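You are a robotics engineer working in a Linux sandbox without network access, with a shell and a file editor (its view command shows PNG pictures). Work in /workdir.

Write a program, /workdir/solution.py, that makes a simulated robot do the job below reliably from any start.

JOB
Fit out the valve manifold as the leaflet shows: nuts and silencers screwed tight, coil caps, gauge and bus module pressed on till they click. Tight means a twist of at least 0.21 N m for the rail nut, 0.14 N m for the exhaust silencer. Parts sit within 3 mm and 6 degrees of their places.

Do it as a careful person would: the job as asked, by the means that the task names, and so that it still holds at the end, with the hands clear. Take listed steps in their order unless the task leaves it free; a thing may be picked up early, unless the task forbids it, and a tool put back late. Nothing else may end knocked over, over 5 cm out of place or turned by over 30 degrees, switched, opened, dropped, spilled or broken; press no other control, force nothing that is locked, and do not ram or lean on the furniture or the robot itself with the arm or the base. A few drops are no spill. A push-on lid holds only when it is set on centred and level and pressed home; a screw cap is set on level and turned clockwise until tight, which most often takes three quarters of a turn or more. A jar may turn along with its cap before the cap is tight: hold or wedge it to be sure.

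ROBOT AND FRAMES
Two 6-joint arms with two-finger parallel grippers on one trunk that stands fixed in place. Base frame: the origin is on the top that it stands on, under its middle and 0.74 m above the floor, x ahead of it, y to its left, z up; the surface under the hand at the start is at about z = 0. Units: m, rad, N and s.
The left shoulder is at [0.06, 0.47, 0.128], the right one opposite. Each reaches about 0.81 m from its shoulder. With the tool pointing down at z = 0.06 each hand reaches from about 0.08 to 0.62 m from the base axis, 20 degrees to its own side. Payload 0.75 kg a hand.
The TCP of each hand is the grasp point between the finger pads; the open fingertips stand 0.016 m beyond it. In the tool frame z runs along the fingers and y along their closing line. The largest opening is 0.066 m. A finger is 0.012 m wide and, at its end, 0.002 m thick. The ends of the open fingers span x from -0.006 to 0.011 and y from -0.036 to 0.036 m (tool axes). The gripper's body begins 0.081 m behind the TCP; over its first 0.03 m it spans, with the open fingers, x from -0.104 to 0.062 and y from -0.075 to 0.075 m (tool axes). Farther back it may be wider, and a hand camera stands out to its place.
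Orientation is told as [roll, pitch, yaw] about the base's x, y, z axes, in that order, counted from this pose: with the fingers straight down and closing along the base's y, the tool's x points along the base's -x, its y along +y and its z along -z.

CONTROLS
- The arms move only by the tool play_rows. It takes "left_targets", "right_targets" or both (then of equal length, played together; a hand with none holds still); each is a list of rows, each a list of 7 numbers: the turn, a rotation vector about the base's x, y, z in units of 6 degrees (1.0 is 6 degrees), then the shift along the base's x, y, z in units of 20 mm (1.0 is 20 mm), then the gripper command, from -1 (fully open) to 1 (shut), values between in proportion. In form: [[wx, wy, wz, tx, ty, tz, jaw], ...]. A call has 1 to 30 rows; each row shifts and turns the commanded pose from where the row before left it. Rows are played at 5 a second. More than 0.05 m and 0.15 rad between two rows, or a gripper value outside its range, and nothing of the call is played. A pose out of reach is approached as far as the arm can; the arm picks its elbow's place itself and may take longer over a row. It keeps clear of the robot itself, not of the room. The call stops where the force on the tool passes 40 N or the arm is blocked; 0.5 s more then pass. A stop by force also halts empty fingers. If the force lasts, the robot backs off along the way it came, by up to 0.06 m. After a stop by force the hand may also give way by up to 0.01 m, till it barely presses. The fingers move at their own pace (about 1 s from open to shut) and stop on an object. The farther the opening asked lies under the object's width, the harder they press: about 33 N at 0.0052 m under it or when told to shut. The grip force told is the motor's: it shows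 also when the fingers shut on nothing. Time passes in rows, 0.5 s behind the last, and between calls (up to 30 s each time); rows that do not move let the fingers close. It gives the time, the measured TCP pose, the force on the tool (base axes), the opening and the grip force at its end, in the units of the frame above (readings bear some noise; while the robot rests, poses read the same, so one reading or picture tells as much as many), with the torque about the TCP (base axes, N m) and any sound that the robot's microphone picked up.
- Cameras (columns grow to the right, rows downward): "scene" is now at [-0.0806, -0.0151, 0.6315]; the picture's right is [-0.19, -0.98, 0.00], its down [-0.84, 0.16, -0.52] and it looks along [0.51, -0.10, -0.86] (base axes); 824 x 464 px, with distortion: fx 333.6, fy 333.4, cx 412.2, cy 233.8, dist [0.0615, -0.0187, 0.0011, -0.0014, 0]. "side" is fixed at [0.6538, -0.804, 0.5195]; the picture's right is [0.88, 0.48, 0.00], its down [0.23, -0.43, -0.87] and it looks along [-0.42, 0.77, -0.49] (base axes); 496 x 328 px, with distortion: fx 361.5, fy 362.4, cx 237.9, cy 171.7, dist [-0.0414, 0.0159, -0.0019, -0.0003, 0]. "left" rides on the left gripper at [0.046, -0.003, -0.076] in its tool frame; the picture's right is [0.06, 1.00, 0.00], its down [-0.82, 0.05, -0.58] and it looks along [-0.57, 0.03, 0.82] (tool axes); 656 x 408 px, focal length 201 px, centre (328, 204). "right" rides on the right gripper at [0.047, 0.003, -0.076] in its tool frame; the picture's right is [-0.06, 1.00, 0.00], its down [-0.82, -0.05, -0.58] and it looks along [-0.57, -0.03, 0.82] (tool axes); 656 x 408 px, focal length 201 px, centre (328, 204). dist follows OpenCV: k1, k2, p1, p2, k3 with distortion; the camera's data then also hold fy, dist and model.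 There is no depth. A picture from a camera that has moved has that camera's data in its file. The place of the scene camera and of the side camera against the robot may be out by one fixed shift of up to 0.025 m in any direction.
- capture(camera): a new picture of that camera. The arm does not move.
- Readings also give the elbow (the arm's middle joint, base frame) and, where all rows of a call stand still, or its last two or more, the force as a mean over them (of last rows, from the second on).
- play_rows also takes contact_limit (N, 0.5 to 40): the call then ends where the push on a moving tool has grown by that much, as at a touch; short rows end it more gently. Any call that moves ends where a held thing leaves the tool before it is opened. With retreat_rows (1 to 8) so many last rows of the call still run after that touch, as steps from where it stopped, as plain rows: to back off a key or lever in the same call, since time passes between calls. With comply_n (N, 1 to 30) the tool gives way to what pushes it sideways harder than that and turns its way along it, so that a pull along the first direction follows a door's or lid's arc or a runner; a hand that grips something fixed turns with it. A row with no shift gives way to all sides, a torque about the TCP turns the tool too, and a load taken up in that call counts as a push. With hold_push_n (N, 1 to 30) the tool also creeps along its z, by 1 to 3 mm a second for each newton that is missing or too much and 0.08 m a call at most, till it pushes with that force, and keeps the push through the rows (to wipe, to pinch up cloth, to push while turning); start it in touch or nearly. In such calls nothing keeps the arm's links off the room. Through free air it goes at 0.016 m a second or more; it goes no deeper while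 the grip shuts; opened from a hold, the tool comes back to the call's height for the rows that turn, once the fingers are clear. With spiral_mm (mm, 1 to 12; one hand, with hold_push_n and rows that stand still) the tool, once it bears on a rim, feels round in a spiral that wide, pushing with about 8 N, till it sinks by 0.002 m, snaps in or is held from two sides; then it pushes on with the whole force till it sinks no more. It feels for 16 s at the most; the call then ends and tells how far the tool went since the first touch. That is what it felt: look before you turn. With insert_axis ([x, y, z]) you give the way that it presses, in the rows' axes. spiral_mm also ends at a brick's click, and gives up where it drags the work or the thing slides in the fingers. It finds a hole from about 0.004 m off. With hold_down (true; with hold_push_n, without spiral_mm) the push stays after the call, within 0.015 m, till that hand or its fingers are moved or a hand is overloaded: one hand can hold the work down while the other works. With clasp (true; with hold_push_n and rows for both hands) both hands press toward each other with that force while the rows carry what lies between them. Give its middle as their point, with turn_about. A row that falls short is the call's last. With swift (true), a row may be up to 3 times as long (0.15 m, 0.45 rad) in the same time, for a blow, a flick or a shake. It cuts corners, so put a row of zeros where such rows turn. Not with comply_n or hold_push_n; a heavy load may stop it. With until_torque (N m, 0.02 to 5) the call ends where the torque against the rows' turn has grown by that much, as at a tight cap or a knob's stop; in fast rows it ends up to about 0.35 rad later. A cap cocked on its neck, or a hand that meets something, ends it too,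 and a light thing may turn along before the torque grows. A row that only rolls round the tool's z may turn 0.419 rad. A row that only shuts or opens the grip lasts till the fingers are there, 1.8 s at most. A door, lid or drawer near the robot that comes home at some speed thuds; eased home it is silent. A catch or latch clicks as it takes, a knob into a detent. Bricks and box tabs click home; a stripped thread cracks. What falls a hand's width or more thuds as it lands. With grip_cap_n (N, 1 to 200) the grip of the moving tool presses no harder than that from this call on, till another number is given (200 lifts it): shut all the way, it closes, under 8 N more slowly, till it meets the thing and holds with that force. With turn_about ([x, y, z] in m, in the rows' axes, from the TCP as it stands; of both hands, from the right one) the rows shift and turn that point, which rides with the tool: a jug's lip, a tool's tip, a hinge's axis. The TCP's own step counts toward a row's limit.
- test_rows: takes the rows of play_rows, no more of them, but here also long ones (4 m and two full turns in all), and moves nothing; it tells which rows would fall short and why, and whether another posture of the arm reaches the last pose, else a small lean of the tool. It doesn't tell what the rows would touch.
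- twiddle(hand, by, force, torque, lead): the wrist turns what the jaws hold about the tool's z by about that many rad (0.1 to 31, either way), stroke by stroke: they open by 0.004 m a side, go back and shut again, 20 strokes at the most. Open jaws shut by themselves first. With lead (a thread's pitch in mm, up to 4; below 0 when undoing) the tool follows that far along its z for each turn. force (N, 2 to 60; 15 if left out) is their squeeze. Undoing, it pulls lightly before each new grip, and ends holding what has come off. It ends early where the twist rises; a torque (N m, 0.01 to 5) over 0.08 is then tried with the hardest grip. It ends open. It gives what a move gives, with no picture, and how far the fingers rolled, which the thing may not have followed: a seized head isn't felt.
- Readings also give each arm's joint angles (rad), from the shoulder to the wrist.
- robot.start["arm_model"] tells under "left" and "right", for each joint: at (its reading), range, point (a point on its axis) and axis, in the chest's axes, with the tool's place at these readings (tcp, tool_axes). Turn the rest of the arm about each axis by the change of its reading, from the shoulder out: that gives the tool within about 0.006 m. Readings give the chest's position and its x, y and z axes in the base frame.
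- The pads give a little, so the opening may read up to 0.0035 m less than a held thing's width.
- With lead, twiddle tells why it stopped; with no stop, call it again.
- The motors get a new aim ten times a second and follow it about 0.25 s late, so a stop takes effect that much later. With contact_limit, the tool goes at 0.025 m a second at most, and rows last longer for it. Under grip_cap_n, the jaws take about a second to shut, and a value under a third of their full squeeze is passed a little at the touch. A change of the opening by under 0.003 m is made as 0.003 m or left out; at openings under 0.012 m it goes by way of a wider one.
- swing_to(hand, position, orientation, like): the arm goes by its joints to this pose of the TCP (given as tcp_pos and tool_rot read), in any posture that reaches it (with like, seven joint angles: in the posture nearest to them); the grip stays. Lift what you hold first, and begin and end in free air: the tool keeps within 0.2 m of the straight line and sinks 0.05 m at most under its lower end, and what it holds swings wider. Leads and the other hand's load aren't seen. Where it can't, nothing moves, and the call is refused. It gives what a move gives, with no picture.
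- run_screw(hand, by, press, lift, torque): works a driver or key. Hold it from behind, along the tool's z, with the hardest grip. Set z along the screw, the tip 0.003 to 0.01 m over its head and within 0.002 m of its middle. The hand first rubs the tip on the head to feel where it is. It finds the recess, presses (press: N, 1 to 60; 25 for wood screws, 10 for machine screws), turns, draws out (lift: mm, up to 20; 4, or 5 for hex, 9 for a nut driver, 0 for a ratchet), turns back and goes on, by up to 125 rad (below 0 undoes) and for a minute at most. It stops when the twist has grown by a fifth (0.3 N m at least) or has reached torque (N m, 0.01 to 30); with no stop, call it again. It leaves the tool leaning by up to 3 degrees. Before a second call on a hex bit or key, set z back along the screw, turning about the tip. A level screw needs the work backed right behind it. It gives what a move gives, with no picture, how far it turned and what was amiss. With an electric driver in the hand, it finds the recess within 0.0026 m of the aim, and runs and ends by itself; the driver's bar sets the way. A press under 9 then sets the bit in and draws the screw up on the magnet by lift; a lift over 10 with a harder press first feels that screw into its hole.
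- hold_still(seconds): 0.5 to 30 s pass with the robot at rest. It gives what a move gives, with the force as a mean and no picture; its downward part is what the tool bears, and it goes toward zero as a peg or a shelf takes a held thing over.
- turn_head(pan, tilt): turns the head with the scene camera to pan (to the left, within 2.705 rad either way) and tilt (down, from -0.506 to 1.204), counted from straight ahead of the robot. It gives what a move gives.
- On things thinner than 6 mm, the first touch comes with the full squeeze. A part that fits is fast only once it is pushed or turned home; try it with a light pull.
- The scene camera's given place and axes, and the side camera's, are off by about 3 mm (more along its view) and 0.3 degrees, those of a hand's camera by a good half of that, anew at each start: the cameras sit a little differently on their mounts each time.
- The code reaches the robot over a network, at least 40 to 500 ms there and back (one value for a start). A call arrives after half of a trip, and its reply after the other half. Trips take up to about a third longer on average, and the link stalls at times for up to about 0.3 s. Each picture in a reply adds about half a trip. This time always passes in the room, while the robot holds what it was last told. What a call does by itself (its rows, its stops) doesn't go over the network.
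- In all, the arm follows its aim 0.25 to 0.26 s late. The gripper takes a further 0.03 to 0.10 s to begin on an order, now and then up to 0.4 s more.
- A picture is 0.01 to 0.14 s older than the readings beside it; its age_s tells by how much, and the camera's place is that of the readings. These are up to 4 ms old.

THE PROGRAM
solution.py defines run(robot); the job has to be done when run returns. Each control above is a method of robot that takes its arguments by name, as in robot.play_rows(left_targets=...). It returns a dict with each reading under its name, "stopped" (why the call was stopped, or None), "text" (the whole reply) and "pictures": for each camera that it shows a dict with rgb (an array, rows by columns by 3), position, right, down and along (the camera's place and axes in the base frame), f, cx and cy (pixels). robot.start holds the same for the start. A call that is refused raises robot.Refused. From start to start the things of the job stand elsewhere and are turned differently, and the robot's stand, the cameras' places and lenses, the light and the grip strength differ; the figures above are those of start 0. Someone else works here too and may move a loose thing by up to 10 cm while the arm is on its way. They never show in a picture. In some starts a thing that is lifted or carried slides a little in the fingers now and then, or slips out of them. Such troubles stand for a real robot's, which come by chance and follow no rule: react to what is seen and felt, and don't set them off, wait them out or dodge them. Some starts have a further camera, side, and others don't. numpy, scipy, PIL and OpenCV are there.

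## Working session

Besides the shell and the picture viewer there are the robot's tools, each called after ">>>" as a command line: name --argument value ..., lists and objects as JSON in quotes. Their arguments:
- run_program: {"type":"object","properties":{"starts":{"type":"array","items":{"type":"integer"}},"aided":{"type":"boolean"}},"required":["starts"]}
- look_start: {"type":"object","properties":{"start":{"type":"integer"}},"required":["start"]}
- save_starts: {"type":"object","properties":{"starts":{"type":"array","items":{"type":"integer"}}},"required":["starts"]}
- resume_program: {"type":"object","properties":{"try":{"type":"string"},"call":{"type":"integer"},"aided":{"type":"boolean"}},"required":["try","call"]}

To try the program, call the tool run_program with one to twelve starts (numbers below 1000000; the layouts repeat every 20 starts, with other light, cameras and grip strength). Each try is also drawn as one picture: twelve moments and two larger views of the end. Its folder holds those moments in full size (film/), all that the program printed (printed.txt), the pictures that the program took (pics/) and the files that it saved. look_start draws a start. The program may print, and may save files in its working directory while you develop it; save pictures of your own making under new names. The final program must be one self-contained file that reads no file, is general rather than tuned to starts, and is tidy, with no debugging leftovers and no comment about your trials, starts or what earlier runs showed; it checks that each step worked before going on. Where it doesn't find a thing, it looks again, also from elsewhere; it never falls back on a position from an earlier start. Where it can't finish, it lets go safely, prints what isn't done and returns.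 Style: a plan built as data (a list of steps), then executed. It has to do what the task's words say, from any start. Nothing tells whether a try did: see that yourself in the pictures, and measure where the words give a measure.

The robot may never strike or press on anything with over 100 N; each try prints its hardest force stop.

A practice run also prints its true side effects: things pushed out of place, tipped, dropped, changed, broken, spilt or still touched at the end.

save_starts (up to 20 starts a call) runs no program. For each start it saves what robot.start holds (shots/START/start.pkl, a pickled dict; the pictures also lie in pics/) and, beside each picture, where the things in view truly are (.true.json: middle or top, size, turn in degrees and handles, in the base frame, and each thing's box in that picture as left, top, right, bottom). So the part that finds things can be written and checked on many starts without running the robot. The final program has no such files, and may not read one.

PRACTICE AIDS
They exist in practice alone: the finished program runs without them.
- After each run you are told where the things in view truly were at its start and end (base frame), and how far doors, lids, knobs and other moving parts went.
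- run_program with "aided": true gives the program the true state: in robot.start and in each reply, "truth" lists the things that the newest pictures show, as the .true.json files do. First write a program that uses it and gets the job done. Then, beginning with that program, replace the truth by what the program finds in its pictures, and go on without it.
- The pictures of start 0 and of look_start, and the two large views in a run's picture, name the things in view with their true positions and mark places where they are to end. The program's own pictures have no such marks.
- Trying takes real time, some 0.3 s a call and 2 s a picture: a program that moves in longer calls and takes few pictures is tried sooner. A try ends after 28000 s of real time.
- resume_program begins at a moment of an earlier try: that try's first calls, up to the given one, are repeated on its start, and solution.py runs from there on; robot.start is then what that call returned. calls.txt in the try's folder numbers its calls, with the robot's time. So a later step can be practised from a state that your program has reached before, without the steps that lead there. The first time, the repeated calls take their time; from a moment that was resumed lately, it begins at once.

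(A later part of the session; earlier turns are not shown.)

```bash
cd /workdir && cat src/g_*.py src/h_*.py
```

```text
# ----------------------------------------------------------------------------------- the bench

@dataclass(eq=False)
class Part:
    kind: Kind
    pose: np.ndarray
    seen_from: float = 1.0
    fitted: bool = False
    missed_from: tuple = ()

    @property
    def middle(self):
        return apply(self.pose, self.kind.shape.middle)


@dataclass(eq=False)
class Seat:
    """A place for a part, as a pose in the manifold's frame.

    Coming down, the part meets it at the height entry. It then sinks to the height rest, and the
    remainder of the way it has to be pressed or screwed.
    """
    name: str
    kind: Kind
    place: np.ndarray
    entry: float = 0.0
    rest: float = 0.0


def misfit(kind, T, goal):
    """How far a part at T is from a goal pose: aside, above and turned."""
    local, (*aside, above) = inverse(goal) @ T, T[:3, 3] - goal[:3, 3]
    turn = wrap(heading(local), 2 * np.pi / kind.folds) * (kind.folds != ROUND)
    return norm(aside), above, np.hypot(lean(local), turn)


class Bench:
    """What is known of the things on the table, kept up to date from the pictures."""

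    CLOSE = 0.24
    SURE, LIKELY = 0.8, 0.55

    def __init__(self, arms, manifold, leaflet):
        self.arms = arms
        self.calibration = Calibration(arms, manifold)
        self.leaflet = inverse(manifold) @ leaflet
        self.parts = []
        self.ruled_out = []
        self.upset = {GAUGE}

    @property
    def manifold(self):
        return self.calibration.manifold

    def lying(self):
        return [part for part in self.parts if all(part is not arm.load for arm in self.arms)]

    def loose(self, kind=None):
        return [part for part in self.lying() if not part.fitted and kind in (None, part.kind)]

    def placed(self, but=None):
        """Everything that stands on the table, as (shape, pose) pairs."""
        return ([(MANIFOLD, self.manifold), (RACK, self.manifold),
                 (LEAFLET, self.manifold @ self.leaflet), (TRUNK, np.eye(4))]
                + [(part.kind.shape, part.pose) for part in self.lying() if part is not but])

    def obstacles(self, but=None):
        return self.placed(but) + [(WALLS, self.manifold)]

    def goal(self, seat):
        return self.manifold @ seat.place

    def sits(self, seat, T):
        """Whether a part at T rests in a seat."""
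        aside, above, turned = misfit(seat.kind, T, self.goal(seat))
        return aside < 2.2 * MM and above < seat.rest + 2 * MM and turned < 5 * DEG

    def forget(self, part):
        self.parts.remove(part)
        self.ruled_out.append(part)

    def locate(self, picture, part, freedom=leeway(3, 3)):
        """Corrects the pose of a part that may be tilted; tells whether it is there."""
        others = picture.behind_or_before(part.kind.shape, part.pose, self.placed(but=part))
        score, T = refine(picture, part.kind.shape, part.pose, others, freedom)
        log('  locate', part.kind.name, '%.2f' % score, off(T, part.pose), truth_near(part.kind.name, T[:3, 3]))  # DEV
        if score > 0.5:
            part.pose = T
        return score > 0.5

    def look(self, arm):
        """A picture from a hand, which also tells where the hand is and how it holds its load."""
        picture = arm.picture(self.placed())
        if arm.load:
            picture.riders.append((arm.load.kind.shape, inverse(arm.mount) @ arm.hold))
        self.find_hand(arm, picture)
        if arm.load:
            picture.riders.pop()
            self.find_load(arm, picture)
        keep(picture, self, arm)  # DEV
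        return picture

    def find_hand(self, arm, picture):
        """Improves the calibration if the picture shows enough of the manifold."""
        if norm(arm.tool[:2, 3] - self.manifold[:2, 3]) > 0.27:
            return
        freedom, pivot = self.calibration.freedom(arm), arm.tool[:3, 3]
        spread = norm(freedom[:3], 2) + norm(freedom[3:], 2) / 0.2
        if spread > 2 * DEG:
            turn_to_fit(picture, self.placed()[:1], min(1.2 * spread, 14 * DEG))
        sightings = [Sighting(*pair, trust=pair[0] is MANIFOLD) for pair in self.placed()]
        match(picture, sightings, freedom, pivot, spans=(9, 5) if spread > 2 * DEG else (5,))
        pivot = (picture.pose @ inverse(arm.nominal_mount))[:3, 3]
        doubt = match(picture, sightings, leeway(2, 6), pivot, spans=(3, 2))
        tw = twist_between(arm.tool, picture.pose @ inverse(arm.mount))  # DEV
        log('  hand sup %.2f ext %.0f' % (sightings[0].support, sightings[0].extent), 'innov', tw[:3] / DEG, tw[3:] / MM, 'sd', np.sqrt(np.diag(doubt))[3:] / MM * 10)  # DEV
        if sightings[0].support > 0.8 and sightings[0].extent > 150:
            before = self.manifold
            arm.bloom += 0.3 * (picture.bloom - arm.bloom)
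            self.calibration.add(arm, picture.pose, doubt)
            for part in self.parts:
                part.pose = self.manifold @ inverse(before) @ part.pose
        picture.pose, picture.bloom = arm.tool @ arm.mount, arm.bloom

    def find_load(self, arm, picture):
        """Finds how the part sits in the fingers, where it may have slid or swung."""
        shape, tool = arm.load.kind.shape, arm.tool
        freedom = np.kron(np.eye(2), tool[:3, :3]) @ leeway((1, 3, 1), (1.5, 0.5, 1.2))
        others = picture.behind_or_before(shape, tool @ arm.hold, self.placed())

        def fit(T):
            sighting = Sighting(shape, T, freedom, trust=0.3)
            match(picture, [sighting] + [Sighting(*other, trust=0) for other in others])
            return sighting

        def colours(T):
            return best_turn(picture, [(shape, T)] + others, NO_TURN, 4)[0]

        best = fit(tool @ arm.hold)
        first = best.support  # DEV
        if best.support < 0.85:
            slid = [tool @ nudge(np.r_[0, a * DEG, 0, x * MM, 0, z * MM], UP * 0.01) @ arm.hold
                    for a in range(-24, 25, 12) for x in range(-8, 9, 4) for z in range(-4, 9, 4)]
            rival = max(map(fit, sorted(slid, key=colours)[-4:]), key=lambda s: s.support)
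            best = rival if rival.support > best.support + 0.07 else best
        tw = twist_between(arm.hold, inverse(tool) @ best.pose)  # DEV
        log('  load sup %.2f>%.2f ext %.0f' % (first, best.support, best.extent), 'change', tw[:3] / DEG, tw[3:] / MM)  # DEV
        if best.support > 0.55:
            arm.hold = inverse(tool) @ best.pose

    def overview(self, data):
        """A picture from a fixed camera, with the camera's place corrected by the manifold."""
        picture = Picture(data, placed=self.placed())
        turn_to_fit(picture, self.placed()[:1], 2.5 * DEG)
        middle = picture.pixels(self.manifold[:3, 3])
        picture.pose = camera_pose(data)
        picture.pose[:3, 3] += self.manifold[:3, 3] - picture.on_level(middle, self.manifold[2, 3])[0]
        bodies = [pair for arm in self.arms for pair in arm.body()]
        sightings = [Sighting(*pair, trust=pair[0] is MANIFOLD) for pair in self.placed() + bodies]
        match(picture, sightings, leeway(0.3, 10), spans=(4, 2))
        picture.riders = picture.in_view(bodies)
        keep(picture, self, None)  # DEV
        return picture

    def survey(self, picture, within=2.0):
        """Checks the loose parts that a picture shows from near enough, and seeks missing ones."""
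        eye = picture.pose[:3, 3]
        for part in sorted(self.loose(), key=lambda part: norm(part.middle - eye)):
            if norm(part.middle - eye) < within:
                self.check(picture, part)
        for kind in KINDS:
            if self.missing(kind):
                self.seek(picture, kind, within)

    def missing(self, kind):
        return kind.count - sum(part.kind is kind for part in self.parts)

    def check(self, picture, part):
        """Corrects the pose of a loose part, or forgets the part if it isn't there."""
        shape, distance = part.kind.shape, norm(part.middle - picture.pose[:3, 3])
        others = picture.behind_or_before(shape, part.pose, self.placed(but=part), 0.06)
        if exposure(picture, shape, part.pose, others) < 0.6:
            return
        score, T = best_fit(picture, shape, [part.pose], others, 0.012)
        if score < (self.SURE if distance < self.CLOSE else self.LIKELY):
            spot = pose(rot_z(heading(part.pose)), [*part.middle[:2], self.manifold[2, 3]])
            score, T = max((score, T), self.recognise(picture, part.kind, spot, others),
                           key=lambda fit: fit[0])
        log('  check', part.kind.name, '%.2f d=%.2f' % (score, distance), T[:3, 3] / MM, 'moved', (T[:3, 3] - part.pose[:3, 3]) / MM, 'lean %.0f' % (lean(T) / DEG))  # DEV
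        if score > self.LIKELY:
            if distance < max(self.CLOSE, part.seen_from):
                part.pose, part.seen_from = T, distance
        elif distance < self.CLOSE or score < 0.35:
            self.forget(part)

    def recognise(self, picture, kind, spot, others):
        upright = identify(picture, kind, spot, others, fallen=False)
        close = norm(spot[:3, 3] - picture.pose[:3, 3]) < self.CLOSE
        if upright[0] > (0, self.SURE, 1)[int(close) + (kind in self.upset)]:
            return upright
        fallen = identify(picture, kind, spot, others, fallen=True)
        return fallen if fallen[0] > upright[0] + 0.06 else upright

    def seek(self, picture, kind, within):
        """Adds the likeliest parts of a kind that a picture shows."""
        eye, placed, fits = picture.pose[:3, 3], self.placed(), []
        for spot in patches(picture, kind, self.manifold, placed):
            distance = norm(spot[:3, 3] - eye)
            taken = [T[:3, 3] for score, T in fits if score > 0.65]
            if distance > self.CLOSE:
                taken += [part.middle for part in self.ruled_out if part.kind is kind]
            if distance < within and all(norm(spot[:2, 3] - p[:2]) > kind.shape.radius for p in taken):
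                fits.append(self.recognise(picture, kind, spot, placed))
            if sum(score > self.SURE for score, _ in fits) >= self.missing(kind):
                break
        for score, T in sorted(fits, key=lambda fit: -fit[0]):
            part = Part(kind, T, norm(T[:3, 3] - eye))
            if score > self.LIKELY and self.missing(kind) and gap_to(part.middle[None], self.placed()) > 4 * MM:
                self.parts.append(part)
                log('  found', kind.name, '%.2f' % score, T[:3, 3] / MM, 'lean %.0f' % (lean(T) / DEG))  # DEV


# -------------------------------------------------------------------------------------- grasps

@dataclass
class Grasp:
    """How an arm takes a part to a seat; hold is the part's pose in the tool frame."""
    arm: Arm
    width: float
    hold: np.ndarray
    pick: np.ndarray
    pick_opening: float
    seat: Seat
    drop_opening: float
    cost: float


def hand_gap(tool, opening, placed):
    """How near the gripper comes to the table or to any of the placed shapes."""
    points = apply(tool, HAND_POINTS + HAND_SIDES * opening)
    table = (points[:, 2] - HAND_MARGINS).min()
    return table if table < -2 * MM else min(gap_to(points, placed, HAND_MARGINS), table)


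def awkwardness(arm, tools):
    """A cost for each of an array of tool poses; infinite where the arm can't work so."""
    strain, slant = arm.strain(tools), np.arccos(np.clip(-tools[..., 2, 2], -1, 1))
    usable = (strain < 1) & (slant < 62 * DEG) & (np.abs(tools[..., 2, 1]) < 0.5)
    roll = backward(arm.shoulder, tools)[..., 5]
    cost = strain ** 2 + slant + slant ** 2 + 8 * np.abs(tools[..., 2, 1]) + 0.02 * roll ** 2
    return np.where(usable, cost, np.inf)


class Planner:
    """Works out how to take one part to a seat, if need be by way of other places."""

    PITCHES = (*range(-180, 180, 15), -52, -38, -8, 8, 38, 52)
    # Beside a wall the fingers come in canted; the part lines up with them as they shut.
    CANTS = np.array([0, -9, 9, -18, 18]) * DEG
    # By how many mm each finger may stand off the part, the room that it then needs, and the cost.
    PICK_SPARES = ((9, 2.0, 0), (6, 1.5, 0.4), (3.5, 1, 1.2), (2.5, -1, 6))
    DROP_SPARES = ((5, 2.0, 0), (3.5, 1, 0.2), (2.5, 0, 1))
    EASY, HOPELESS = 4, 50

    def __init__(self, bench, part):
        self.bench, self.part, self.kind = bench, part, part.kind
        self.placed, self.known = bench.obstacles(but=part), {}
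        self.turns = self.kind.twins(np.eye(4))
        holds = []
        for (place, axis, width, dislike), flip, pitch, depth in itertools.product(
                self.kind.grips, (0, 180), self.PITCHES, (8, 12)):
            R = rot_z((flip + 90 * (axis != "y")) * DEG) @ DOWNWARD @ rot_y(pitch * DEG)
            canted = [pose(R @ rot_x(cant), np.array(place) * MM)
                      @ shift(z=-(depth + abs(cant) * (width / 2 + 4)) * MM) for cant in self.CANTS]
            holds.append((canted, width * MM, dislike + depth / 4 - 2))
        self.tools, self.widths, self.dislikes = map(np.array, zip(*holds))

    def room_to_open(self, tool, width, spares):
        """The widest opening for which the fingers have room, and a cost for having little."""
        key = (tool.round(4) + 0.0).tobytes(), spares
            self.known[key] = None, np.inf
            shut = hand_gap(tool, width, self.placed)
            for spare, least, cost in spares:
                opening = min(width + 2 * spare * MM, WIDEST)
                if shut > least * MM and hand_gap(tool, opening, self.placed) > least * MM:
                    self.known[key] = opening, cost
                    break

    def roomiest(self, tools, costs, width, spares, limit):
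        """The cost, index and opening of the cheapest of some tool poses, counting their room."""
        best = np.inf, None, None
        for k in np.argsort(costs):
            if costs[k] >= min(limit, best[0]):
                break
            opening, extra = self.room_to_open(tools[k], width, spares)
            if costs[k] + extra < best[0]:
                best = costs[k] + extra, k, opening
        return best

    def grasp(self, start, seats, limit=HOPELESS):
        """The easiest way to take the part from a pose to one of some seats, or None."""
        seats = self.twins(seats)
        picks = (start @ self.turns @ self.tools[:, :, None]).reshape(len(self.tools), -1, 4, 4)
        drops = np.array([self.bench.goal(seat) for seat in seats]) @ self.tools[:, :1]
        best = None
        for arm in self.bench.arms:
            travel = 0.1 * norm(picks[..., :3, :] - arm.tool[:3], axis=(-2, -1))
            pick_costs = awkwardness(arm, picks) + travel + self.dislikes[:, None]
            for tool in self.part.missed_from:
                pick_costs += norm((picks - tool)[..., :3, :] * [1, 1, 1, 8], axis=(-2, -1)) < 0.3
            drop_costs = 1.5 * awkwardness(arm, drops)
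            bounds = pick_costs.min(1) + drop_costs.min(1)
            for hold in np.argsort(bounds):
                if bounds[hold] >= limit:
                    break
                width = self.widths[hold]
                cost, pick, pick_opening = self.roomiest(
                    picks[hold], pick_costs[hold], width, self.PICK_SPARES, limit)
                extra, drop, drop_opening = self.roomiest(
                    drops[hold], drop_costs[hold], width, self.DROP_SPARES, limit - cost)
                if cost + extra < limit:
                    limit = cost + extra
                    held = inverse(self.tools[hold, 0])
                    best = Grasp(arm, width, held, picks[hold, pick], pick_opening, seats[drop],
                                 drop_opening, limit)
        return best

    def twins(self, seats):
        return [replace(seat, place=seat.place @ turn) for seat in seats for turn in self.turns]

    @cached_property
    def free_spots(self):
        """Some clear places on the table: between the arms, and in easy reach of each."""
        level = self.bench.manifold[2, 3]
        grid = np.mgrid[0.1:0.5:0.02, -0.44:0.45:0.02, level:level + 1].reshape(3, -1).T
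        probes = grid + UP * 4 * MM
        room = np.min([shape.distance(apply(inverse(T), probes)) for shape, T in self.placed], 0)
        cramped = 3 * np.maximum(0.055 - room + min(self.kind.shape.radius, 0.05), 0)
        ranges = np.array([norm((grid - arm.shoulder)[:, :2], axis=1) for arm in self.bench.arms])
        spots = []
        for cost in (ranges.max(0), *(np.abs(ranges - 0.38) + 0.2 * np.abs(grid[:, 1]))):
            cost = np.where(room > 0.04, cost + cramped, np.inf)
            for _ in range(2):
                if np.isfinite(cost.min()):
                    spots.append(grid[cost.argmin()])
                    cost[norm(grid - spots[-1], axis=1) < 0.07] = np.inf
        return [inverse(self.bench.manifold) @ shift(*spot) for spot in spots]

    def on_table(self, rests, angles):
        """Seats on the table in which the part has room."""
        seats = [Seat("the table", self.kind, spot @ pose(rot_z(angle * DEG)) @ rest)
                 for spot in self.free_spots for rest in rests for angle in angles]
        points = self.kind.shape.edges[::5, 0]
        return [seat for seat in seats
                if gap_to(apply(self.bench.goal(seat), points), self.placed) > 0.01]

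    @cached_property
    def stands(self):
        """Seats in which the part can be set down upright; one with a stem needs a hole."""
        if not self.kind.stem:
            return self.on_table(self.kind.rests[:1], range(0, 360 // self.kind.folds, 30))
        holes = [np.r_[at, RACK_TOP] * MM for at in RACK_HOLES]
        others = [part.middle for part in self.bench.lying() if part is not self.part]
        return [Seat("the rack", self.kind, shift(*hole - UP * self.kind.stem), self.kind.stem)
                for hole in holes
                if all(norm((p - apply(self.bench.manifold, hole))[:2]) > 0.04 for p in others)]

    @cached_property
    def beds(self):
        """Seats in which the part can be laid down in other ways."""
        return self.on_table(self.kind.rests[1:], range(0, 360, 45))

    def by_way_of(self, stops, seats, limit=HOPELESS):
        """The first grasp of the easiest way to some seats that leads over one of some stops."""
        best = None
        for stop in stops if seats else ():
            first = self.grasp(self.part.pose, [stop], limit)
            second = first and self.grasp(self.bench.goal(stop), seats, limit - first.cost)
            if second:
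                limit = first.cost + second.cost
                best = replace(first, cost=limit)
        return best

    def first_move(self, seat):
        """The grasp with which to begin taking the part to a seat, or None."""
        direct = self.grasp(self.part.pose, [seat])
        if direct and direct.cost < self.EASY:
            return direct
        return (self.by_way_of(self.stands, [seat], direct.cost - 1 if direct else self.HOPELESS)
                or direct
                or self.by_way_of(self.beds, [seat] + self.stands[::2])
                or self.by_way_of(self.beds[::3], self.beds[::7]))

    def spare_seat(self, arm):
        """A seat in which an arm can leave the part as it now holds it, and the opening there."""
        for seats in map(self.twins, (self.stands, self.beds)):
            tools = np.array([self.bench.goal(seat) @ inverse(arm.hold) for seat in seats])
            costs = awkwardness(arm, tools) if seats else []
            for k in np.argsort(costs)[:np.isfinite(costs).sum()]:
                opening, _ = self.room_to_open(tools[k], arm.opening + 2 * MM, self.DROP_SPARES)
                if opening:
                    return seats[k], opening
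        raise Trouble(f"there is nowhere to leave the {self.kind.name}")
```

```bash
cd /workdir && cat src/i_*.py src/j_*.py src/k_*.py
```

```text
# ------------------------------------------------------------------------------------ handling

def raised(T, height):
    return shift(z=height) @ T


class Handler:
    """Moves the arms about the bench: to look, to pick parts up and to bring them somewhere."""

    HEADROOM = 0.108
    # Views of the manifold for the calibration: (mm along it, distance, roll, tilt out, tilt aside).
    VIEWS = ((80, 0.24, -55, 5, 0), (70, 0.19, -140, 10, 0), (90, 0.19, -40, 0, 20),
             (50, 0.19, 40, 25, 0), (80, 0.19, 125, 10, -15))

    def __init__(self, robot):
        self.robot = robot
        self.arms = [Arm(robot, name) for name in SHOULDERS]
        self.bench = None

    def get_bearings(self):
        """Finds the manifold, calibrates both arms against it and surveys the table."""
        for arm in self.arms:
            arm.follow(arm.route(arm.tool, self.parking(arm), 0.2))
        data = self.robot.capture(camera="scene")["pictures"]["scene"]
        manifold = find_manifold(Picture(data))
        if manifold is None:
            raise Trouble("the manifold is not in sight")
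        self.bench = Bench(self.arms, manifold, find_leaflet(Picture(data), manifold))
        for arm in self.arms:
            arm.elbow_room = 0.17 + manifold[1, 3] * np.sign(arm.shoulder[1])
            self.calibrate(arm)
        picture = self.bench.overview(self.robot.capture(camera="scene")["pictures"]["scene"])
        self.bench.leaflet = inverse(self.bench.manifold) @ find_leaflet(picture, self.bench.manifold)
        self.bench.survey(picture)

    def calibrate(self, arm):
        side = np.sign(arm.shoulder[1])
        for along, distance, roll, *tilt in self.VIEWS:
            target = apply(self.bench.manifold, [-side * along * MM, 0, DECK * MM])
            T = arm.viewpoint(target, distance, side * roll * DEG, np.array(tilt) * DEG)
            self.travel(arm, arm.eased(raised(T, max(0.125 - T[2, 3], 0))))
            self.bench.look(arm)
        self.park(arm)

    @staticmethod
    def parking(arm):
        return pose(DOWNWARD, arm.shoulder * [1, 0.95, 0] + [0.3, 0, 0.25])

    def park(self, arm):
        if norm(arm.tool[:3, 3] - self.parking(arm)[:3, 3]) > 0.05:
            self.travel(arm, self.parking(arm))

    def stand_clear(self):
        for arm in self.arms if self.bench else ():
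            self.park(arm)

    def travel(self, arm, goal):
        """Takes a hand, with its load, over everything on the table to a pose."""
        for other in self.arms:
            if other is not arm and norm(goal - self.parking(arm)) > 0:
                self.park(other)
        start, placed = arm.tool, self.bench.obstacles()
        load = apply(arm.hold, arm.load.kind.shape.corners) if arm.load else HAND_POINTS[:6]
        height = self.HEADROOM + max(-(load @ T[2, :3]).min() for T in (start, goal))

        def gap(path):
            return min(min(hand_gap(T, arm.jaw, placed), gap_to(apply(T, load), placed)) for T in path)

        wanted = min(12 * MM, gap([start, goal]) - 2 * MM)
        ways = [arm.route(start, goal, height + extra, inset)
                for extra in (0, 0.08) for inset in (0, 0.12)]
        if norm(twist_between(start, goal) / np.repeat([1.0, 0.05], 3)) < 1:
            ways.insert(0, arm.sweep(start, goal))
        way = next((way for way in ways if gap(way) > wanted), None) or max(ways, key=gap)
        if not arm.follow(way):
            arm.relax()
            raise Trouble(f"the {arm.name} arm was stopped on its way")

    def view(self, target, distance=0.17):
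        """A picture of a point from the hand that gets there more easily, or None."""
        options = [(arm, arm.viewpoint(target, distance, roll * DEG, (tilt * DEG, 0)), tilt)
                   for arm in self.arms for roll in range(-120, 121, 60)
                   for tilt in range(-30, 61, 15)]
        options.sort(key=lambda o: o[0].strain(o[1]) + abs(o[2]) / 30 + 0.1 * norm(o[1] - o[0].tool))
        for arm, T, _ in options:
            if arm.strain(T) < 1 and hand_gap(T, WIDEST, self.bench.obstacles()) > 0.015:
                self.travel(arm, T)
                arm.set_jaw(WIDEST)
                return self.bench.look(arm)
        return None

    def survey_near(self, target, distance=0.17):
        picture = self.view(target, distance)
        if picture:
            self.bench.survey(picture, within=1.5 * distance)

    def survey_all(self, camera):
        self.stand_clear()
        self.bench.survey(self.bench.overview(self.robot.capture(camera=camera)["pictures"][camera]))

    def surveys(self, kind):
        """Surveys one place after another, the likeliest first, and pauses after each."""
        bench = self.bench
        for part in [part for part in bench.ruled_out if part.kind is kind][-1:]:
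            yield self.survey_near(part.middle * [1, 1, 0], 0.23)
        for camera in sorted({"scene", "side"} & set(self.robot.start["pictures"])):
            yield self.survey_all(camera)
        for part in bench.loose():
            alike = part.kind.colour in LOOKALIKES.get(kind.colour, [kind.colour])
            if alike and part.seen_from > bench.CLOSE:
                yield self.survey_near(part.middle)
        for x, y in itertools.product(np.linspace(-0.48, 0.48, 7), (-0.18, 0, 0.18)):
            yield self.survey_near(apply(bench.manifold, [x, y, 0]), 0.23)

    def search(self, kind):
        """Looks about till all parts of a kind are known; those that turn up are seen from near."""
        bench, known = self.bench, list(self.bench.parts)
        for _ in self.surveys(kind) if bench.missing(kind) else ():
            for part in bench.loose(kind):
                if part not in known and part.seen_from > bench.CLOSE:
                    self.survey_near(part.middle)
            if not bench.missing(kind):
                return

    def choose(self, seat):
        """The loose part that is best taken to a seat, and the first grasp of it."""
        bench = self.bench
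        self.search(seat.kind)

        def effort(planner):
            grasp = planner.grasp(planner.part.pose, [seat])
            in_the_way = gap_to(planner.part.middle[None], bench.placed()[:1]) < 0.03
            return not (in_the_way and planner.part.middle[2] > DECK * MM), grasp.cost if grasp else np.inf

        for planner in sorted((Planner(bench, part) for part in bench.loose(seat.kind)), key=effort):
            grasp = planner.first_move(seat)
            if grasp:
                log('  choose', grasp.arm.name, 'cost %.1f' % grasp.cost, grasp.seat.name, planner.part.pose[:3, 3] / MM, 'slant %.0f' % (180 - lean(grasp.pick) / DEG))  # DEV
                return planner.part, grasp
        for part in bench.loose(seat.kind):
            bench.forget(part)
        raise Trouble(f"no {seat.kind.name} was found that can be gripped")

    def approach(self, part, grasp):
        """Brings a hand over a part and has a close look; gives the grasp as it then has to be."""
        bench, name = self.bench, part.kind.name
        for looks in range(5):
            arm = grasp.arm
            over = arm.eased(raised(grasp.pick, max(0.04, 0.075 - grasp.pick[2, 3])))
            miss = twist_between(arm.tool, over)
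            if looks and norm(miss[3:]) < 0.015 and norm(miss[:3]) < 0.3:
                return grasp
            self.travel(arm, over)
            arm.set_jaw(max(grasp.pick_opening, 0.05))
            part.seen_from = 1.0
            bench.survey(bench.look(arm), within=0.22)
            if part in bench.parts and part.seen_from > bench.CLOSE:
                self.survey_near(part.middle)
            if part not in bench.parts:
                raise Trouble(f"the {name} is not where it was")
            grasp = Planner(bench, part).grasp(part.pose, [grasp.seat])
            if grasp is None:
                raise Trouble(f"the {name} can't be gripped as planned")
        raise Trouble(f"the {name} can't be made out")

    def pick(self, part, grasp):
        """Picks a part up; gives the grasp that was used."""
        grasp = self.approach(part, grasp)
        arm, over = grasp.arm, grasp.arm.tool
        arm.set_jaw(grasp.pick_opening)
        arm.settle(raised(grasp.pick, min(0.026, over[2, 3] - grasp.pick[2, 3])), 1.5 * MM)
        arm.settle(grasp.pick, 0.9 * MM)
        log('  pick miss', twist_between(grasp.pick, arm.tool)[3:] / MM, 'cost %.1f' % grasp.cost)  # DEV
        miss = apply(inverse(arm.tool), grasp.pick[:3, 3])
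        if norm(miss) < 4 * MM:
            arm.set_jaw(0)
            if abs(arm.opening + 1.5 * MM - grasp.width) < 4 * MM:
                arm.load, arm.hold = part, shift(*miss * [1, 0, 1]) @ grasp.hold
                return grasp
            arm.set_jaw(grasp.pick_opening)
        arm.move(over)
        part.missed_from += (grasp.pick,)
        self.bench.upset.add(part.kind)
        raise Trouble(f"the fingers missed the {part.kind.name}")

    def lower(self, arm, seat):
        """Brings the load over a seat and lowers it till it rests on something."""
        bench, shape = self.bench, seat.kind.shape
        foot = shape.corners[shape.corners[:, 2] < MM]

        def at(height):
            return raised(bench.goal(seat), height) @ inverse(arm.hold)

        def miss():
            return apply(arm.tool @ arm.hold, foot) - apply(bench.goal(seat), foot)

        self.travel(arm, arm.eased(at(seat.entry + 18 * MM)))
        for height in (12, 7):
            bench.look(arm)
            arm.move(at(seat.entry + height * MM))
        bench.look(arm)
        for height in np.geomspace(4, 1.2, 6 if seat.entry else 1):
            arm.move(at(seat.entry + height * MM))
            if norm(miss()[:, :2], axis=1).max() < 0.4 * MM + shape.radius / 400:
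                break
        log('  hover', off(arm.tool @ arm.hold, bench.goal(seat)), 'slant %.0f' % (180 - lean(arm.tool) / DEG))  # DEV
        count = 2 + int((seat.entry - seat.rest) / (3 * MM))
        for height in np.linspace(seat.entry - MM, seat.rest - 2 * MM, count):
            moved = arm.move(at(height), free=False)
            log('   down', off(arm.tool @ arm.hold, bench.goal(seat)), 'to %.1f' % (height / MM))  # DEV
            if not moved or miss()[:, 2].mean() > height + 3 * MM:
                break

    def is_in(self, arm, seat):
        """Looks whether the load has gone into a seat."""
        self.bench.look(arm)
        log('  lowered', seat.kind.name, self.bench.sits(seat, arm.tool @ arm.hold), off(arm.tool @ arm.hold, self.bench.goal(seat)), truth_near(seat.kind.name, arm.tool[:3, 3]))  # DEV
        return self.bench.sits(seat, arm.tool @ arm.hold)

    def insert(self, arm, seat):
        """Puts the load into a seat, feeling round for the way in if it catches on the rim."""
        clicks = arm.clicks
        for width in (0, 4, 6, 8):
            self.lower(arm, seat)
            if not seat.entry or arm.clicks > clicks or self.is_in(arm, seat):
                return
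            if width:
                arm.play([arm.row()] * 2, hold_push_n=6, spiral_mm=width, insert_axis=[0, 0, -1])
                if arm.clicks > clicks or self.is_in(arm, seat):
                    return
            arm.relax()
        raise Trouble(f"the {seat.kind.name} does not go into {seat.name}")

    def withdraw(self, arm, opening):
        """Opens the fingers and lifts them clear."""
        arm.load = None
        arm.relax()
        arm.set_jaw(opening)
        near = raised(arm.tool, 0.02)
        arm.follow(straight(arm.tool, near, 0.01) + straight(near, arm.eased(raised(near, 0.025))))

    def let_go(self, arm, opening):
        """Leaves the load where it is and looks how it has come to rest."""
        part, part.pose = arm.load, arm.tool @ arm.hold
        self.withdraw(arm, opening)
        picture = self.bench.look(arm)
        if not self.bench.locate(picture, part):
            self.bench.check(picture, part)

    def recover(self):
        """Frees both hands after some trouble."""
        for arm in self.arms:
            if arm.dropped:
                arm.dropped.pose = arm.tool @ arm.hold
                self.bench.forget(arm.dropped)
                self.bench.upset.add(arm.dropped.kind)
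                arm.dropped = None
                arm.relax()
                arm.move(arm.eased(raised(arm.tool, 0.04)))
            elif arm.load:
                seat, opening = Planner(self.bench, arm.load).spare_seat(arm)
                self.insert(arm, seat)
                self.let_go(arm, opening)


# ------------------------------------------------------------------------------------- fitting

class Fitter(Handler):
    """Carries out the steps of the plan; each raises Trouble unless it is seen or felt to work."""

    PUSHES = (6, 12, 17, 22, 26, 30)
    STROKE = 4.7
    WRIST_FRICTION = 0.08
    # For each thread: its pitch, and the twist that makes it tight.
    THREADS = {NUT: (1.25 * MM, 0.21), SILENCER: (1.0 * MM, 0.14)}

    def __init__(self, robot):
        super().__init__(robot)
        self.fitted = {}

    @property
    def clicks(self):
        return sum(arm.clicks for arm in self.arms)

    def confirm(self, seat, part):
        """Notes that a part sits in a seat, if it does."""
        part.fitted = part in self.bench.parts and self.bench.sits(seat, part.pose)
        self.fitted[seat] = part
        log('  confirm', seat.name, part.fitted, off(part.pose, self.bench.goal(seat)))  # DEV
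        if not part.fitted:
            del self.fitted[seat]
            raise Trouble(f"the {seat.kind.name} does not sit right on {seat.name}")

    def set_on(self, seat, press=False):
        """Fetches a part and puts it in its seat; tells whether it clicked."""
        for _ in range(5):
            part, grasp = self.choose(seat)
            grasp, clicks = self.pick(part, grasp), self.clicks
            arrived = grasp.seat.name == seat.name
            self.insert(grasp.arm, grasp.seat)
            if arrived and press:
                self.push(grasp.arm, clicks)
            self.let_go(grasp.arm, grasp.drop_opening)
            if arrived:
                self.confirm(seat, part)
                return self.clicks > clicks
        raise Trouble(f"the {seat.kind.name} can't be turned the right way")

    def push(self, arm, clicks):
        """Pushes down, harder and harder, till there have been more clicks than so many."""
        T = raised(arm.tool, -1.5 * MM)
        for force in self.PUSHES:
            if self.clicks > clicks or not arm.follow([T], free=False, push=force):
                break
            log('   pushed', force)  # DEV

    def upright_over(self, seat, height):
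        """The arm that best reaches a seat from straight above, and its tool's pose there."""
        T = raised(self.bench.goal(seat), height) @ pose(rot_z(90 * DEG) @ DOWNWARD)
        return min(self.arms, key=lambda arm: norm(T[:3, 3] - arm.shoulder)), T

    def press_on(self, seat):
        """Puts a part on and presses it till it clicks, if need be with the shut fingertips."""
        if seat not in self.fitted and self.set_on(seat, press=True):
            return
        top = 1 - cast([(seat.kind.shape, np.eye(4))], UP, -UP[None])[0][0] + FINGERTIP
        arm, T = self.upright_over(seat, top + 0.03)
        clicks = self.clicks
        self.travel(arm, arm.eased(T))
        arm.set_jaw(0)
        self.bench.look(arm)
        for height in (12, 7, 4):
            arm.move(self.upright_over(seat, top + height * MM)[1])
        arm.move(self.upright_over(seat, top - MM)[1], free=False)
        self.push(arm, clicks)
        self.withdraw(arm, 0)
        if self.clicks <= clicks:
            self.inspect(seat)
            raise Trouble(f"the {seat.kind.name} does not click")

    def height_on(self, seat, arm):
        """Looks how far a screwed part still is from the end of its thread."""
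        part = self.fitted[seat]
        if not self.bench.locate(self.bench.look(arm), part, leeway(0, (0.2, 0.2, 2))):
            self.withdraw(arm, arm.jaw)
            self.inspect(seat)
            raise Trouble(f"the {seat.kind.name} can't be made out")
        return part.pose[2, 3] - self.bench.goal(seat)[2, 3]

    def strokes(self, seat):
        """Grips a screwed part anew for one stroke after another; yields the arm and the turn left."""
        (*_, level), _, width, _ = seat.kind.grips[0]
        part, opening = self.fitted[seat], (width + 10) * MM
        height = part.pose[2, 3] - self.bench.goal(seat)[2, 3]
        part.pose = raised(self.bench.goal(seat), height)
        arm, _ = self.upright_over(seat, 0)

        def gripping():
            T = self.upright_over(seat, height + (level + 8) * MM)[1]
            return T @ pose(rot_z(-self.STROKE / 2 - arm.joints_for(T)[5]))

        self.travel(arm, arm.eased(raised(gripping(), 0.035)))
        arm.set_jaw(opening)
        height = self.height_on(seat, arm)
        arm.settle(raised(gripping(), 0.026), 1.5 * MM)
        arm.move(raised(gripping(), 2 * MM), 0.01)
        for _ in range(16):
            height = self.height_on(seat, arm)
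            arm.settle(gripping(), 0.6 * MM)
            log('  grip', 'height %.2f' % (height / MM), off(arm.tool, gripping()))  # DEV
            arm.set_jaw(0)
            arm.follow([raised(arm.tool, -0.5 * MM)], free=False, push=3 * (height > seat.rest - MM))
            yield arm, opening, 2 * np.pi * height / self.THREADS[seat.kind][0]
            arm.relax()
            arm.set_jaw(opening)
            arm.roll(-self.STROKE / 2 - arm.joints[5])
        self.withdraw(arm, opening)
        raise Trouble(f"the {seat.kind.name} does not get tight")

    def run_down(self, seat):
        """Screws a nut down to just short of the rail, which it would lever up if it bore alone."""
        for arm, opening, left in self.strokes(seat):
            turn = min(left - 5, self.STROKE)
            if turn < 0.5 or not arm.roll(turn, until_torque=0.15) and left < 8 or turn < self.STROKE:
                self.withdraw(arm, opening)
                return

    def tighten(self, seat):
        """Screws a part down till it has twice withstood the twist that makes it tight."""
        stiff = 0
        for arm, opening, left in self.strokes(seat):
            if not stiff:
                turn, step = (self.STROKE, 0.4) if left > self.STROKE + 4 else (3.5, 0.12)
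                if arm.roll(turn, step, until_torque=0.15):
                    continue
            stiff = stiff + 1 if self.withstands(arm, self.THREADS[seat.kind][1]) else 0
            if stiff >= 2 and left < 9:
                self.withdraw(arm, opening)
                return

    def withstands(self, arm, torque):
        """Turns on little by little; tells whether the twist gets over a torque and stays there."""
        twists = [0, 0]
        for _ in range(8):
            arm.roll(0.07)
            twists.append(arm.twist - self.WRIST_FRICTION)
            if np.mean(twists[-3:]) > torque:
                return True
        return False

    def inspect(self, *seats):
        """Looks whether the parts still sit in their seats."""
        bench, picture = self.bench, None
        for seat in sorted(seats, key=lambda seat: seat.place[0, 3]):
            part = self.fitted[seat]
            if (picture is None or norm(part.middle - picture.pose[:3, 3]) > 0.2
                    or exposure(picture, seat.kind.shape, part.pose, bench.placed(but=part)) < 0.7):
                picture = self.view(part.middle)
            if picture and not bench.locate(picture, part, leeway(1.5, 2)):
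                bench.check(picture, part)
            self.confirm(seat, part)


# ------------------------------------------------------------------------------------ the plan

def seat_for(kind, name, at, level, entry, rest=0):
    return Seat(name, kind, shift(*np.r_[at, DECK + level] * MM), entry * MM, rest * MM)


LINE_UP = (BLUE_VALVE, GREEN_VALVE, BLUE_VALVE, PLATE, GREEN_VALVE, BLUE_VALVE)
STATION_SEATS = [seat_for(kind, f"station {k + 1}", STATIONS[k], 0, 7)
                 for k, kind in enumerate(LINE_UP)]
RAIL_SEAT = seat_for(RAIL, "the studs", np.mean(STUDS, axis=0), 34, 24)
NUT_SEATS = [seat_for(NUT, f"stud {k + 1}", at, 46, 12, 7.5) for k, at in enumerate(STUDS)]
SILENCER_SEATS = [seat_for(SILENCER, f"exhaust {k + 1}", at, -9, 9, 4)
                  for k, at in enumerate(PORTS[1:])]
PRESSED_SEATS = [seat_for(BUS_MODULE, "the connector", CONNECTOR, 0, 7.7, 1),
                 seat_for(GAUGE, "the gauge port", PORTS[0], -10, 10, 1),
                 *(seat_for(CAP, f"coil {k + 1}", (x, y + 15), 30, 8, 1)
                   for k, (x, y) in enumerate(STATIONS) if LINE_UP[k] is not PLATE)]

# Each step is an action followed by the seats that it concerns.
PLAN = [
    (Fitter.get_bearings,),
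    *((Fitter.set_on, seat) for seat in STATION_SEATS),
    (Fitter.inspect, *STATION_SEATS),
    (Fitter.set_on, RAIL_SEAT),
    (Fitter.set_on, NUT_SEATS[0]),
    (Fitter.run_down, NUT_SEATS[0]),
    (Fitter.set_on, NUT_SEATS[1]),
    (Fitter.tighten, NUT_SEATS[1]),
    (Fitter.tighten, NUT_SEATS[0]),
    *((action, seat) for seat in SILENCER_SEATS for action in (Fitter.set_on, Fitter.tighten)),
    *((Fitter.press_on, seat) for seat in PRESSED_SEATS),
    (Fitter.inspect, *NUT_SEATS, *SILENCER_SEATS, *PRESSED_SEATS),
]
TRIES = 8


def describe(step):
    action, *seats = step
    return " ".join([action.__name__.replace("_", " "),
                     ", ".join(f"{seat.kind.name} ({seat.name})" for seat in seats)]).strip()


def attempt(fitter, action, *seats):
    """Frees the hands if need be and carries out an action; tells whether it worked."""
    log('=====', describe((action, *seats)))  # DEV
    try:
        fitter.recover()
        action(fitter, *seats)
        return True
    except (Trouble, fitter.robot.Refused) as trouble:
        print(f"{describe((action, *seats[:1]))}: {trouble}")
        log('TROUBLE', trouble)  # DEV
        return False


def run(robot):
    robot = Spy(robot)  # DEV
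    fitter, done, tries = Fitter(robot), [], Counter()
    while len(done) < len(PLAN):
        step = next(step for step in PLAN if step not in done)
        tries[step] += 1
        if tries[step] > TRIES:
            break
        if attempt(fitter, *step):
            done.append(step)
        done = [step for step in done if all(seat in fitter.fitted for seat in step[1:])]
    any(attempt(fitter, Fitter.stand_clear) for _ in range(3))
    undone = [step for step in PLAN if step not in done]
    undone = undone[:2]  # DEV
    print("Not done: " + "; ".join(map(describe, undone)) if undone else "The manifold is fitted out.")
```

```bash
cd /workdir && cat build.py dev/trace.py dev/ed.py dev/st.sh dev/vt.py dev/show.py dev/mv.py; ls runs; df -h . | tail -1
```

```text
import glob,sys,re
dev='final' not in sys.argv
files=sorted(glob.glob('/workdir/src/[a-y]_*.py'))
s=''.join(open(f).read() for f in files)
if dev:
    open('/workdir/dev/sol.py','w').write(s)
    for a in sys.argv[1:]: s+='\n\n'+open(a).read()
    if len(sys.argv)>1: open('/workdir/solution.py','w').write(s)
else:
    s=''.join(l for l in s.splitlines(True) if not l.rstrip().endswith('# DEV'))
    open('/workdir/solution.py','w').write(s)
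compile(s,'s','exec')
import pickle,time,os,traceback
np.set_printoptions(precision=1,suppress=True,linewidth=200)
_LOG=open('log.txt','w'); _N=[0]; _T={}
def log(*a): print(*a,file=_LOG,flush=True)
_STD=('_tcp_pos','_tool_rot','_contact_force','_ft_torque','_opening','_finger_force','_joint angles','_elbow','chest','head pan','clock','joints allow','_mean force','stops so far')
_BIN=open('moves.pkl','wb')
def trace(arm):
    r=arm.reply; extra=[l for l in r['text'].splitlines() if not any(k in l.split(':')[0] for k in _STD)]
    opts=dict(_T['call']);rows=opts.pop(arm.name+'_targets',[])
    pickle.dump(dict(arm=arm.name,rows=rows,opts=opts,reply={k:v for k,v in r.items() if k not in('truth','pictures')},aim=arm.aim,drag=arm.drag.copy(),reading=arm.reading,load=arm.load and arm.load.kind.name,by=[f.name for f in traceback.extract_stack()[-7:-3]]),_BIN);_BIN.flush()
    log('%.1f'%r['clock'],arm.name[0],'n%d'%len(rows),*[f'{k}={v}' for k,v in opts.items()],arm.tool[:3,3]*1e3,'F',arm.force.round(),'Mz %.2f'%r[arm.name+'_ft_torque'][2],'op %.1f/%.0f'%(arm.opening*1e3,r[arm.name+'_finger_force']),*extra)
def keep(pic,bench,arm):
    _N[0]+=1; os.makedirs('k',exist_ok=True)
    names={id(k.shape):k.name for k in KINDS}|{id(s):'L%d'%i for i,s in enumerate(LINKS)}|{id(s):'F%d'%i for i,s in FINGERS.items()}
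    d=dict(data=pic.data,pose=pic.pose,riders=[(names[id(s)],T) for s,T in pic.riders],manifold=bench.manifold,leaflet=bench.leaflet,parts=[(p.kind.name,p.pose,p.fitted,p.seen_from) for p in bench.lying()],truth=_T.get('truth'))
    if arm: d|=dict(tool=arm.tool,opening=arm.opening,load=arm.load and arm.load.kind.name,hold=arm.hold,arm=arm.name)
    pickle.dump(d,open('k/%03d.pkl'%_N[0],'wb')); log('  pic',_N[0],'cpu %.0f'%time.process_time()); return _N[0]
class Spy:
    def __init__(s,r): s.r=r
    def __getattr__(s,k): return getattr(s.r,k)
    def play_rows(s,**k): _T['call']=k; return s.r.play_rows(**k)
    def swing_to(s,**k):
        _T['call']={}
        try: return s.r.swing_to(**k)
        except s.r.Refused as e: log('REFUSED',e); raise
    def capture(s,**k):
        o=s.r.capture(**k); _T['truth']=o.get('truth'); ('heard' in o['text']) and log('CAPTURE',o['text']); return o
def truth_near(name,p):
    c=[t for t in _T.get('truth') or [] if t['name']==name]
    if not c: return None
    t=min(c,key=lambda t:norm(np.array(t['centre'])-p)); return t['centre'],t['yaw'],t['tilt'],t.get('foot_top_z')
def off(T,G):
    tw=twist_between(G,T); return 'r%s t%s'%(G[:3,:3].T@tw[:3]/DEG,G[:3,:3].T@tw[3:]/MM)
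import glob
def path(f): return glob.glob(f'/workdir/src/{f}_*.py')[0] if len(f)==1 else f
def sub(f,a,b,n=1):
    f=path(f); s=open(f).read(); assert s.count(a)>=1,(f,a); assert n==0 or s.count(a)==1,('many',a); open(f,'w').write(s.replace(a,b))
def cut(f,a,b,new):
    f=path(f); s=open(f).read(); i=s.index(a); j=s.index(b,i+1) if b else len(s); open(f,'w').write(s[:i]+new+s[j:])
#!/bin/bash
# st.sh START 'step pattern' nth(first) count [include-regex] : show parts of a step's log
d=$(ls -d /workdir/runs/*_start$1 | tail -1)
awk -v p="$2" -v a=$3 -v n=$4 '/=====/{on=0; if(index($0,p)){c++; on=(c>=a&&c<a+n)}} on' $d/log.txt | grep -E "${5:-.}" | sed -E 's/ +/ /g; s/\[ /[/g; s/ cpu [0-9]+//; s/stops so far.*//' | cut -c1-${6:-130}
import sys; sys.path[:0]=['/workdir','/workdir/dev']
import pickle,json,time
from sol import *
import sol,kin
from mont import mont
np.set_printoptions(precision=2,suppress=True,linewidth=200)
def draw(pic,placed,sc=2,tracked=None,box=None,gam=1):
    im=pic.rgb[:,:,::-1]
    if gam!=1: im=255*(im/255)**gam
    x0,y0,x1,y1=box or (0,0,*pic.size)
    im=cv2.warpAffine(im.astype('u1'),np.array([[sc,0,(0.5-x0)*sc-.5],[0,sc,(0.5-y0)*sc-.5]],float),(int((x1-x0)*sc),int((y1-y0)*sc)),flags=cv2.INTER_CUBIC)
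    if placed:
        line=outline(pic,placed,tracked if tracked is not None else range(len(placed)))
        for u in line.uv: cv2.circle(im,tuple(int(v) for v in (((u-[x0,y0]+.5)*sc-.5)*16).round()),12,(255,0,255),-1,cv2.LINE_AA,4)
    return im
def label(im,t): cv2.putText(im,str(t),(3,12),0,0.42,(0,255,255),1); return im
def free(r,t): return np.diag(np.r_[np.broadcast_to(r,3)*DEG,np.broadcast_to(t,3)*MM])
def oldpic(e):
    pic=Picture(e[5]); h=e[1]; tool=kin.tcp(e[4],h); pic.tool=tool; pic.mount=inverse(tool)@pic.pose
    pic.riders=fingers(inverse(pic.mount),e[4][h+'_opening']); return pic
import glob
def kept(f):
    d=pickle.load(open(f,'rb'));pic=Picture(d['data']);pic.pose=d['pose'];pic.riders=[(s,T) for s,T in zip(FINGERS.values(),d['riders'])];pic.d=d;pic.name=f.split('start')[1].replace('/k/',':')[:-4];return pic
def tags(pat): return [(f,pickle.load(open(f,'rb'))['tag']) for f in sorted(glob.glob(f'/workdir/runs/{pat}/k/*.pkl'))]
def sheet(ims,cols,out='a'):
    h=max(i.shape[0] for i in ims);w=max(i.shape[1] for i in ims);S=np.zeros((h*((len(ims)-1)//cols+1),w*cols,3),'u1')
    for k,i in enumerate(ims): S[k//cols*h:,k%cols*w:][:i.shape[0],:i.shape[1]]=i
    cv2.imwrite(f'/workdir/v/{out}.png',S)
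def tri(obs):
    A=0;b=0
    for pic,uv in obs:
        d=pic.pose[:3,:3]@pic.rays(np.array(uv,float))[0];P=np.eye(3)-np.outer(d,d);A=A+P;b=b+P@pic.pose[:3,3]
    p=np.linalg.solve(A,b);return p,[round(norm(pic.pixels(p)-uv),1) for pic,uv in obs]
KIND={k.name:k for k in KINDS}
def tpose(t): return pose(rot_z(t['yaw']*DEG),np.array(t['centre'])*[1,1,0])
SH={k.name:k.shape for k in KINDS}|{'L%d'%i:s for i,s in enumerate(LINKS)}|{'F%d'%i:s for i,s in FINGERS.items()}
def kept(run,n):
    f=glob.glob(f'/workdir/runs/{run}/k/{n:03d}.pkl')[0]
    d=pickle.load(open(f,'rb'));pic=Picture(d['data']);pic.pose=d['pose'];pic.riders=[(SH[s],T) for s,T in d['riders']];pic.d=d;pic.name=f.split('start')[1].replace('/k/',':')[:-4]
    b=Bench([],d['manifold'],d['manifold']@d['leaflet']);b.parts=[Part(KIND[n],T,sf,fi) for n,T,fi,sf in d['parts']];pic.b=b;return pic
sol.log=print;sol.keep=lambda *a:0
def kept(run,n=None):
    f=run if n is None else glob.glob(f'/workdir/runs/{run}/k/{n:03d}.pkl')[0]
    d=pickle.load(open(f,'rb'))
    b=Bench([],d['manifold'],d['manifold']@d['leaflet']);b.parts=[Part(KIND[n],T,sf,fi) for n,T,fi,sf in d['parts']]
    pic=Picture(d['data'],d['pose'],[(SH[s],T) for s,T in d['riders']],b.placed());pic.d=d;pic.name=f.split('start')[1].replace('/k/',':')[:-4];pic.b=b;return pic
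sol.off=lambda *a:'';sol.truth_near=lambda *a:''
def scat(x,y,c=None,s=None,t='',W=320,H=200,yr=None):
    x=np.asarray(x,float);y=np.asarray(y,float);im=np.full((H,W,3),255,'u1');y0,y1=yr or (y.min()-1e-9,y.max());x0,x1=x.min()-1e-9,x.max()
    Y=lambda v:int(H-8-(v-y0)/(y1-y0)*(H-24));st=10**np.floor(np.log10((y1-y0)/2.5))
    if (y1-y0)/st>10: st*=5
    for v in np.arange(np.ceil(y0/st)*st,y1,st): cv2.line(im,(0,Y(v)),(W,Y(v)),(120,)*3 if abs(v)<1e-9 else (220,)*3);cv2.putText(im,'%g'%round(v,6),(0,Y(v)),0,.33,0)
    for i in range(len(x)): cv2.circle(im,(int(24+(x[i]-x0)/(x1-x0)*(W-30)),Y(y[i])),int(s[i]) if s is not None else 2,(0,0,0) if c is None else (0,0,220) if c[i]>.5 else (220,0,0) if c[i]<-.5 else (0,170,0),-1)
    cv2.putText(im,t+' x %.3g..%.3g'%(x0,x1),(30,11),0,.4,0);return im
def rn(s): return s if '_' in s else sorted(glob.glob(f'/workdir/runs/*_start{s}'))[-1].split('/')[-1]
def kp(s): a,b=s.split(':');return kept(rn(a),int(b))
PAL=np.array([(200,220,230),(170,160,150),(255,255,255),(90,90,90),(0,0,0),(0,0,255),(0,0,110),(255,0,0),(0,200,0),(0,130,200),(0,255,255)],'u1')
def around(pic,p,r=45): u=pic.pixels(p);return (int(u[0]-r),int(u[1]-r),int(u[0]+r),int(u[1]+r))
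def classes(pic,box,sc):
    s=pic.shares.astype('f4');im=PAL[s.argmax(0)];im[s.max(0)<.5]=(255,0,255)
    q=type('P',(),{})();q.rgb=im[:,:,::-1];q.size=pic.size;return draw(q,[],sc,box=box)
from vt import *
# show.py scale cols run:n[:x0,y0,x1,y1] ...
sc=float(sys.argv[1]);ims=[]
for a in sys.argv[3:]:
    a=a.split(':');raw=a[0].startswith('-');a[0]=a[0].lstrip('-')
    r=a[0] if '_' in a[0] else sorted(glob.glob(f'/workdir/runs/*_start{a[0]}'))[-1].split('/')[-1]
    for n in a[1].split(','):
        pic=kept(r,int(n));pl=pic.b.placed()
        if pic.d.get('load'): pic.riders=pic.riders[:2];pl.append((SH[pic.d['load']],pic.d['tool']@pic.d['hold']))
        ims.append(label(draw(pic,[] if raw else pl,sc,box=eval(a[2]) if len(a)>2 else None),pic.name))
sheet(ims,int(sys.argv[2]))
import pickle,sys,numpy as np
np.set_printoptions(precision=1,suppress=True,linewidth=220)
def moves(run):
    out=[]
    with open(f'/workdir/runs/{run}/moves.pkl','rb') as f:
        while True:
            try: out.append(pickle.load(f))
            except Exception: break
    return out
if __name__=='__main__':
    run,t0,t1=sys.argv[1],float(sys.argv[2]),float(sys.argv[3])
    sys.path.insert(0,'/workdir/dev')
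    from sol import *
    for m in moves(run):
        r=m['reply'];a=m['arm']
        if t0<=r['clock']<=t1:
            lag=twist_between(m['reading'],m['aim'])
            print('%.1f'%r['clock'],a[0],len(m['rows']),m['by'][-1][:6],m['reading'][:3,3]*1e3,'lag',(lag[:3]*1e3).round(),lag[3:]*1e3,'q6 %.3f'%backward(SHOULDERS[a],m['reading'])[5],'F',np.array(r[a+'_contact_force']).round(),'M',(np.array(r[a+'_ft_torque'])*100).round(),'op %.1f'%(r[a+'_opening']*1e3),(r['stopped'] or '')[:20])
002_start9
003_start0
004_start0
004_start10
004_start19
004_start9
005_start2
005_start22
006_start0
006_start21
006_start23
007_start12
007_start31
007_start5
008_start11
008_start25
008_start32
009_start43
009_start45
009_start49
009_start52
010_start45
010_start46
010_start49
010_start52
010_start56
010_start58
011_start65
011_start66
011_start69
011_start72
011_start78
011_start79
012_start65
012_start72
013_start65
015_start20
016_start20
016_start26
016_start28
016_start51
017_start65
018_start65
018_start72
019_start65
020_start20
020_start21
020_start22
020_start23
020_start24
020_start26
020_start28
020_start51
/dev/vda        252G  6.2G   75G   8% /
```

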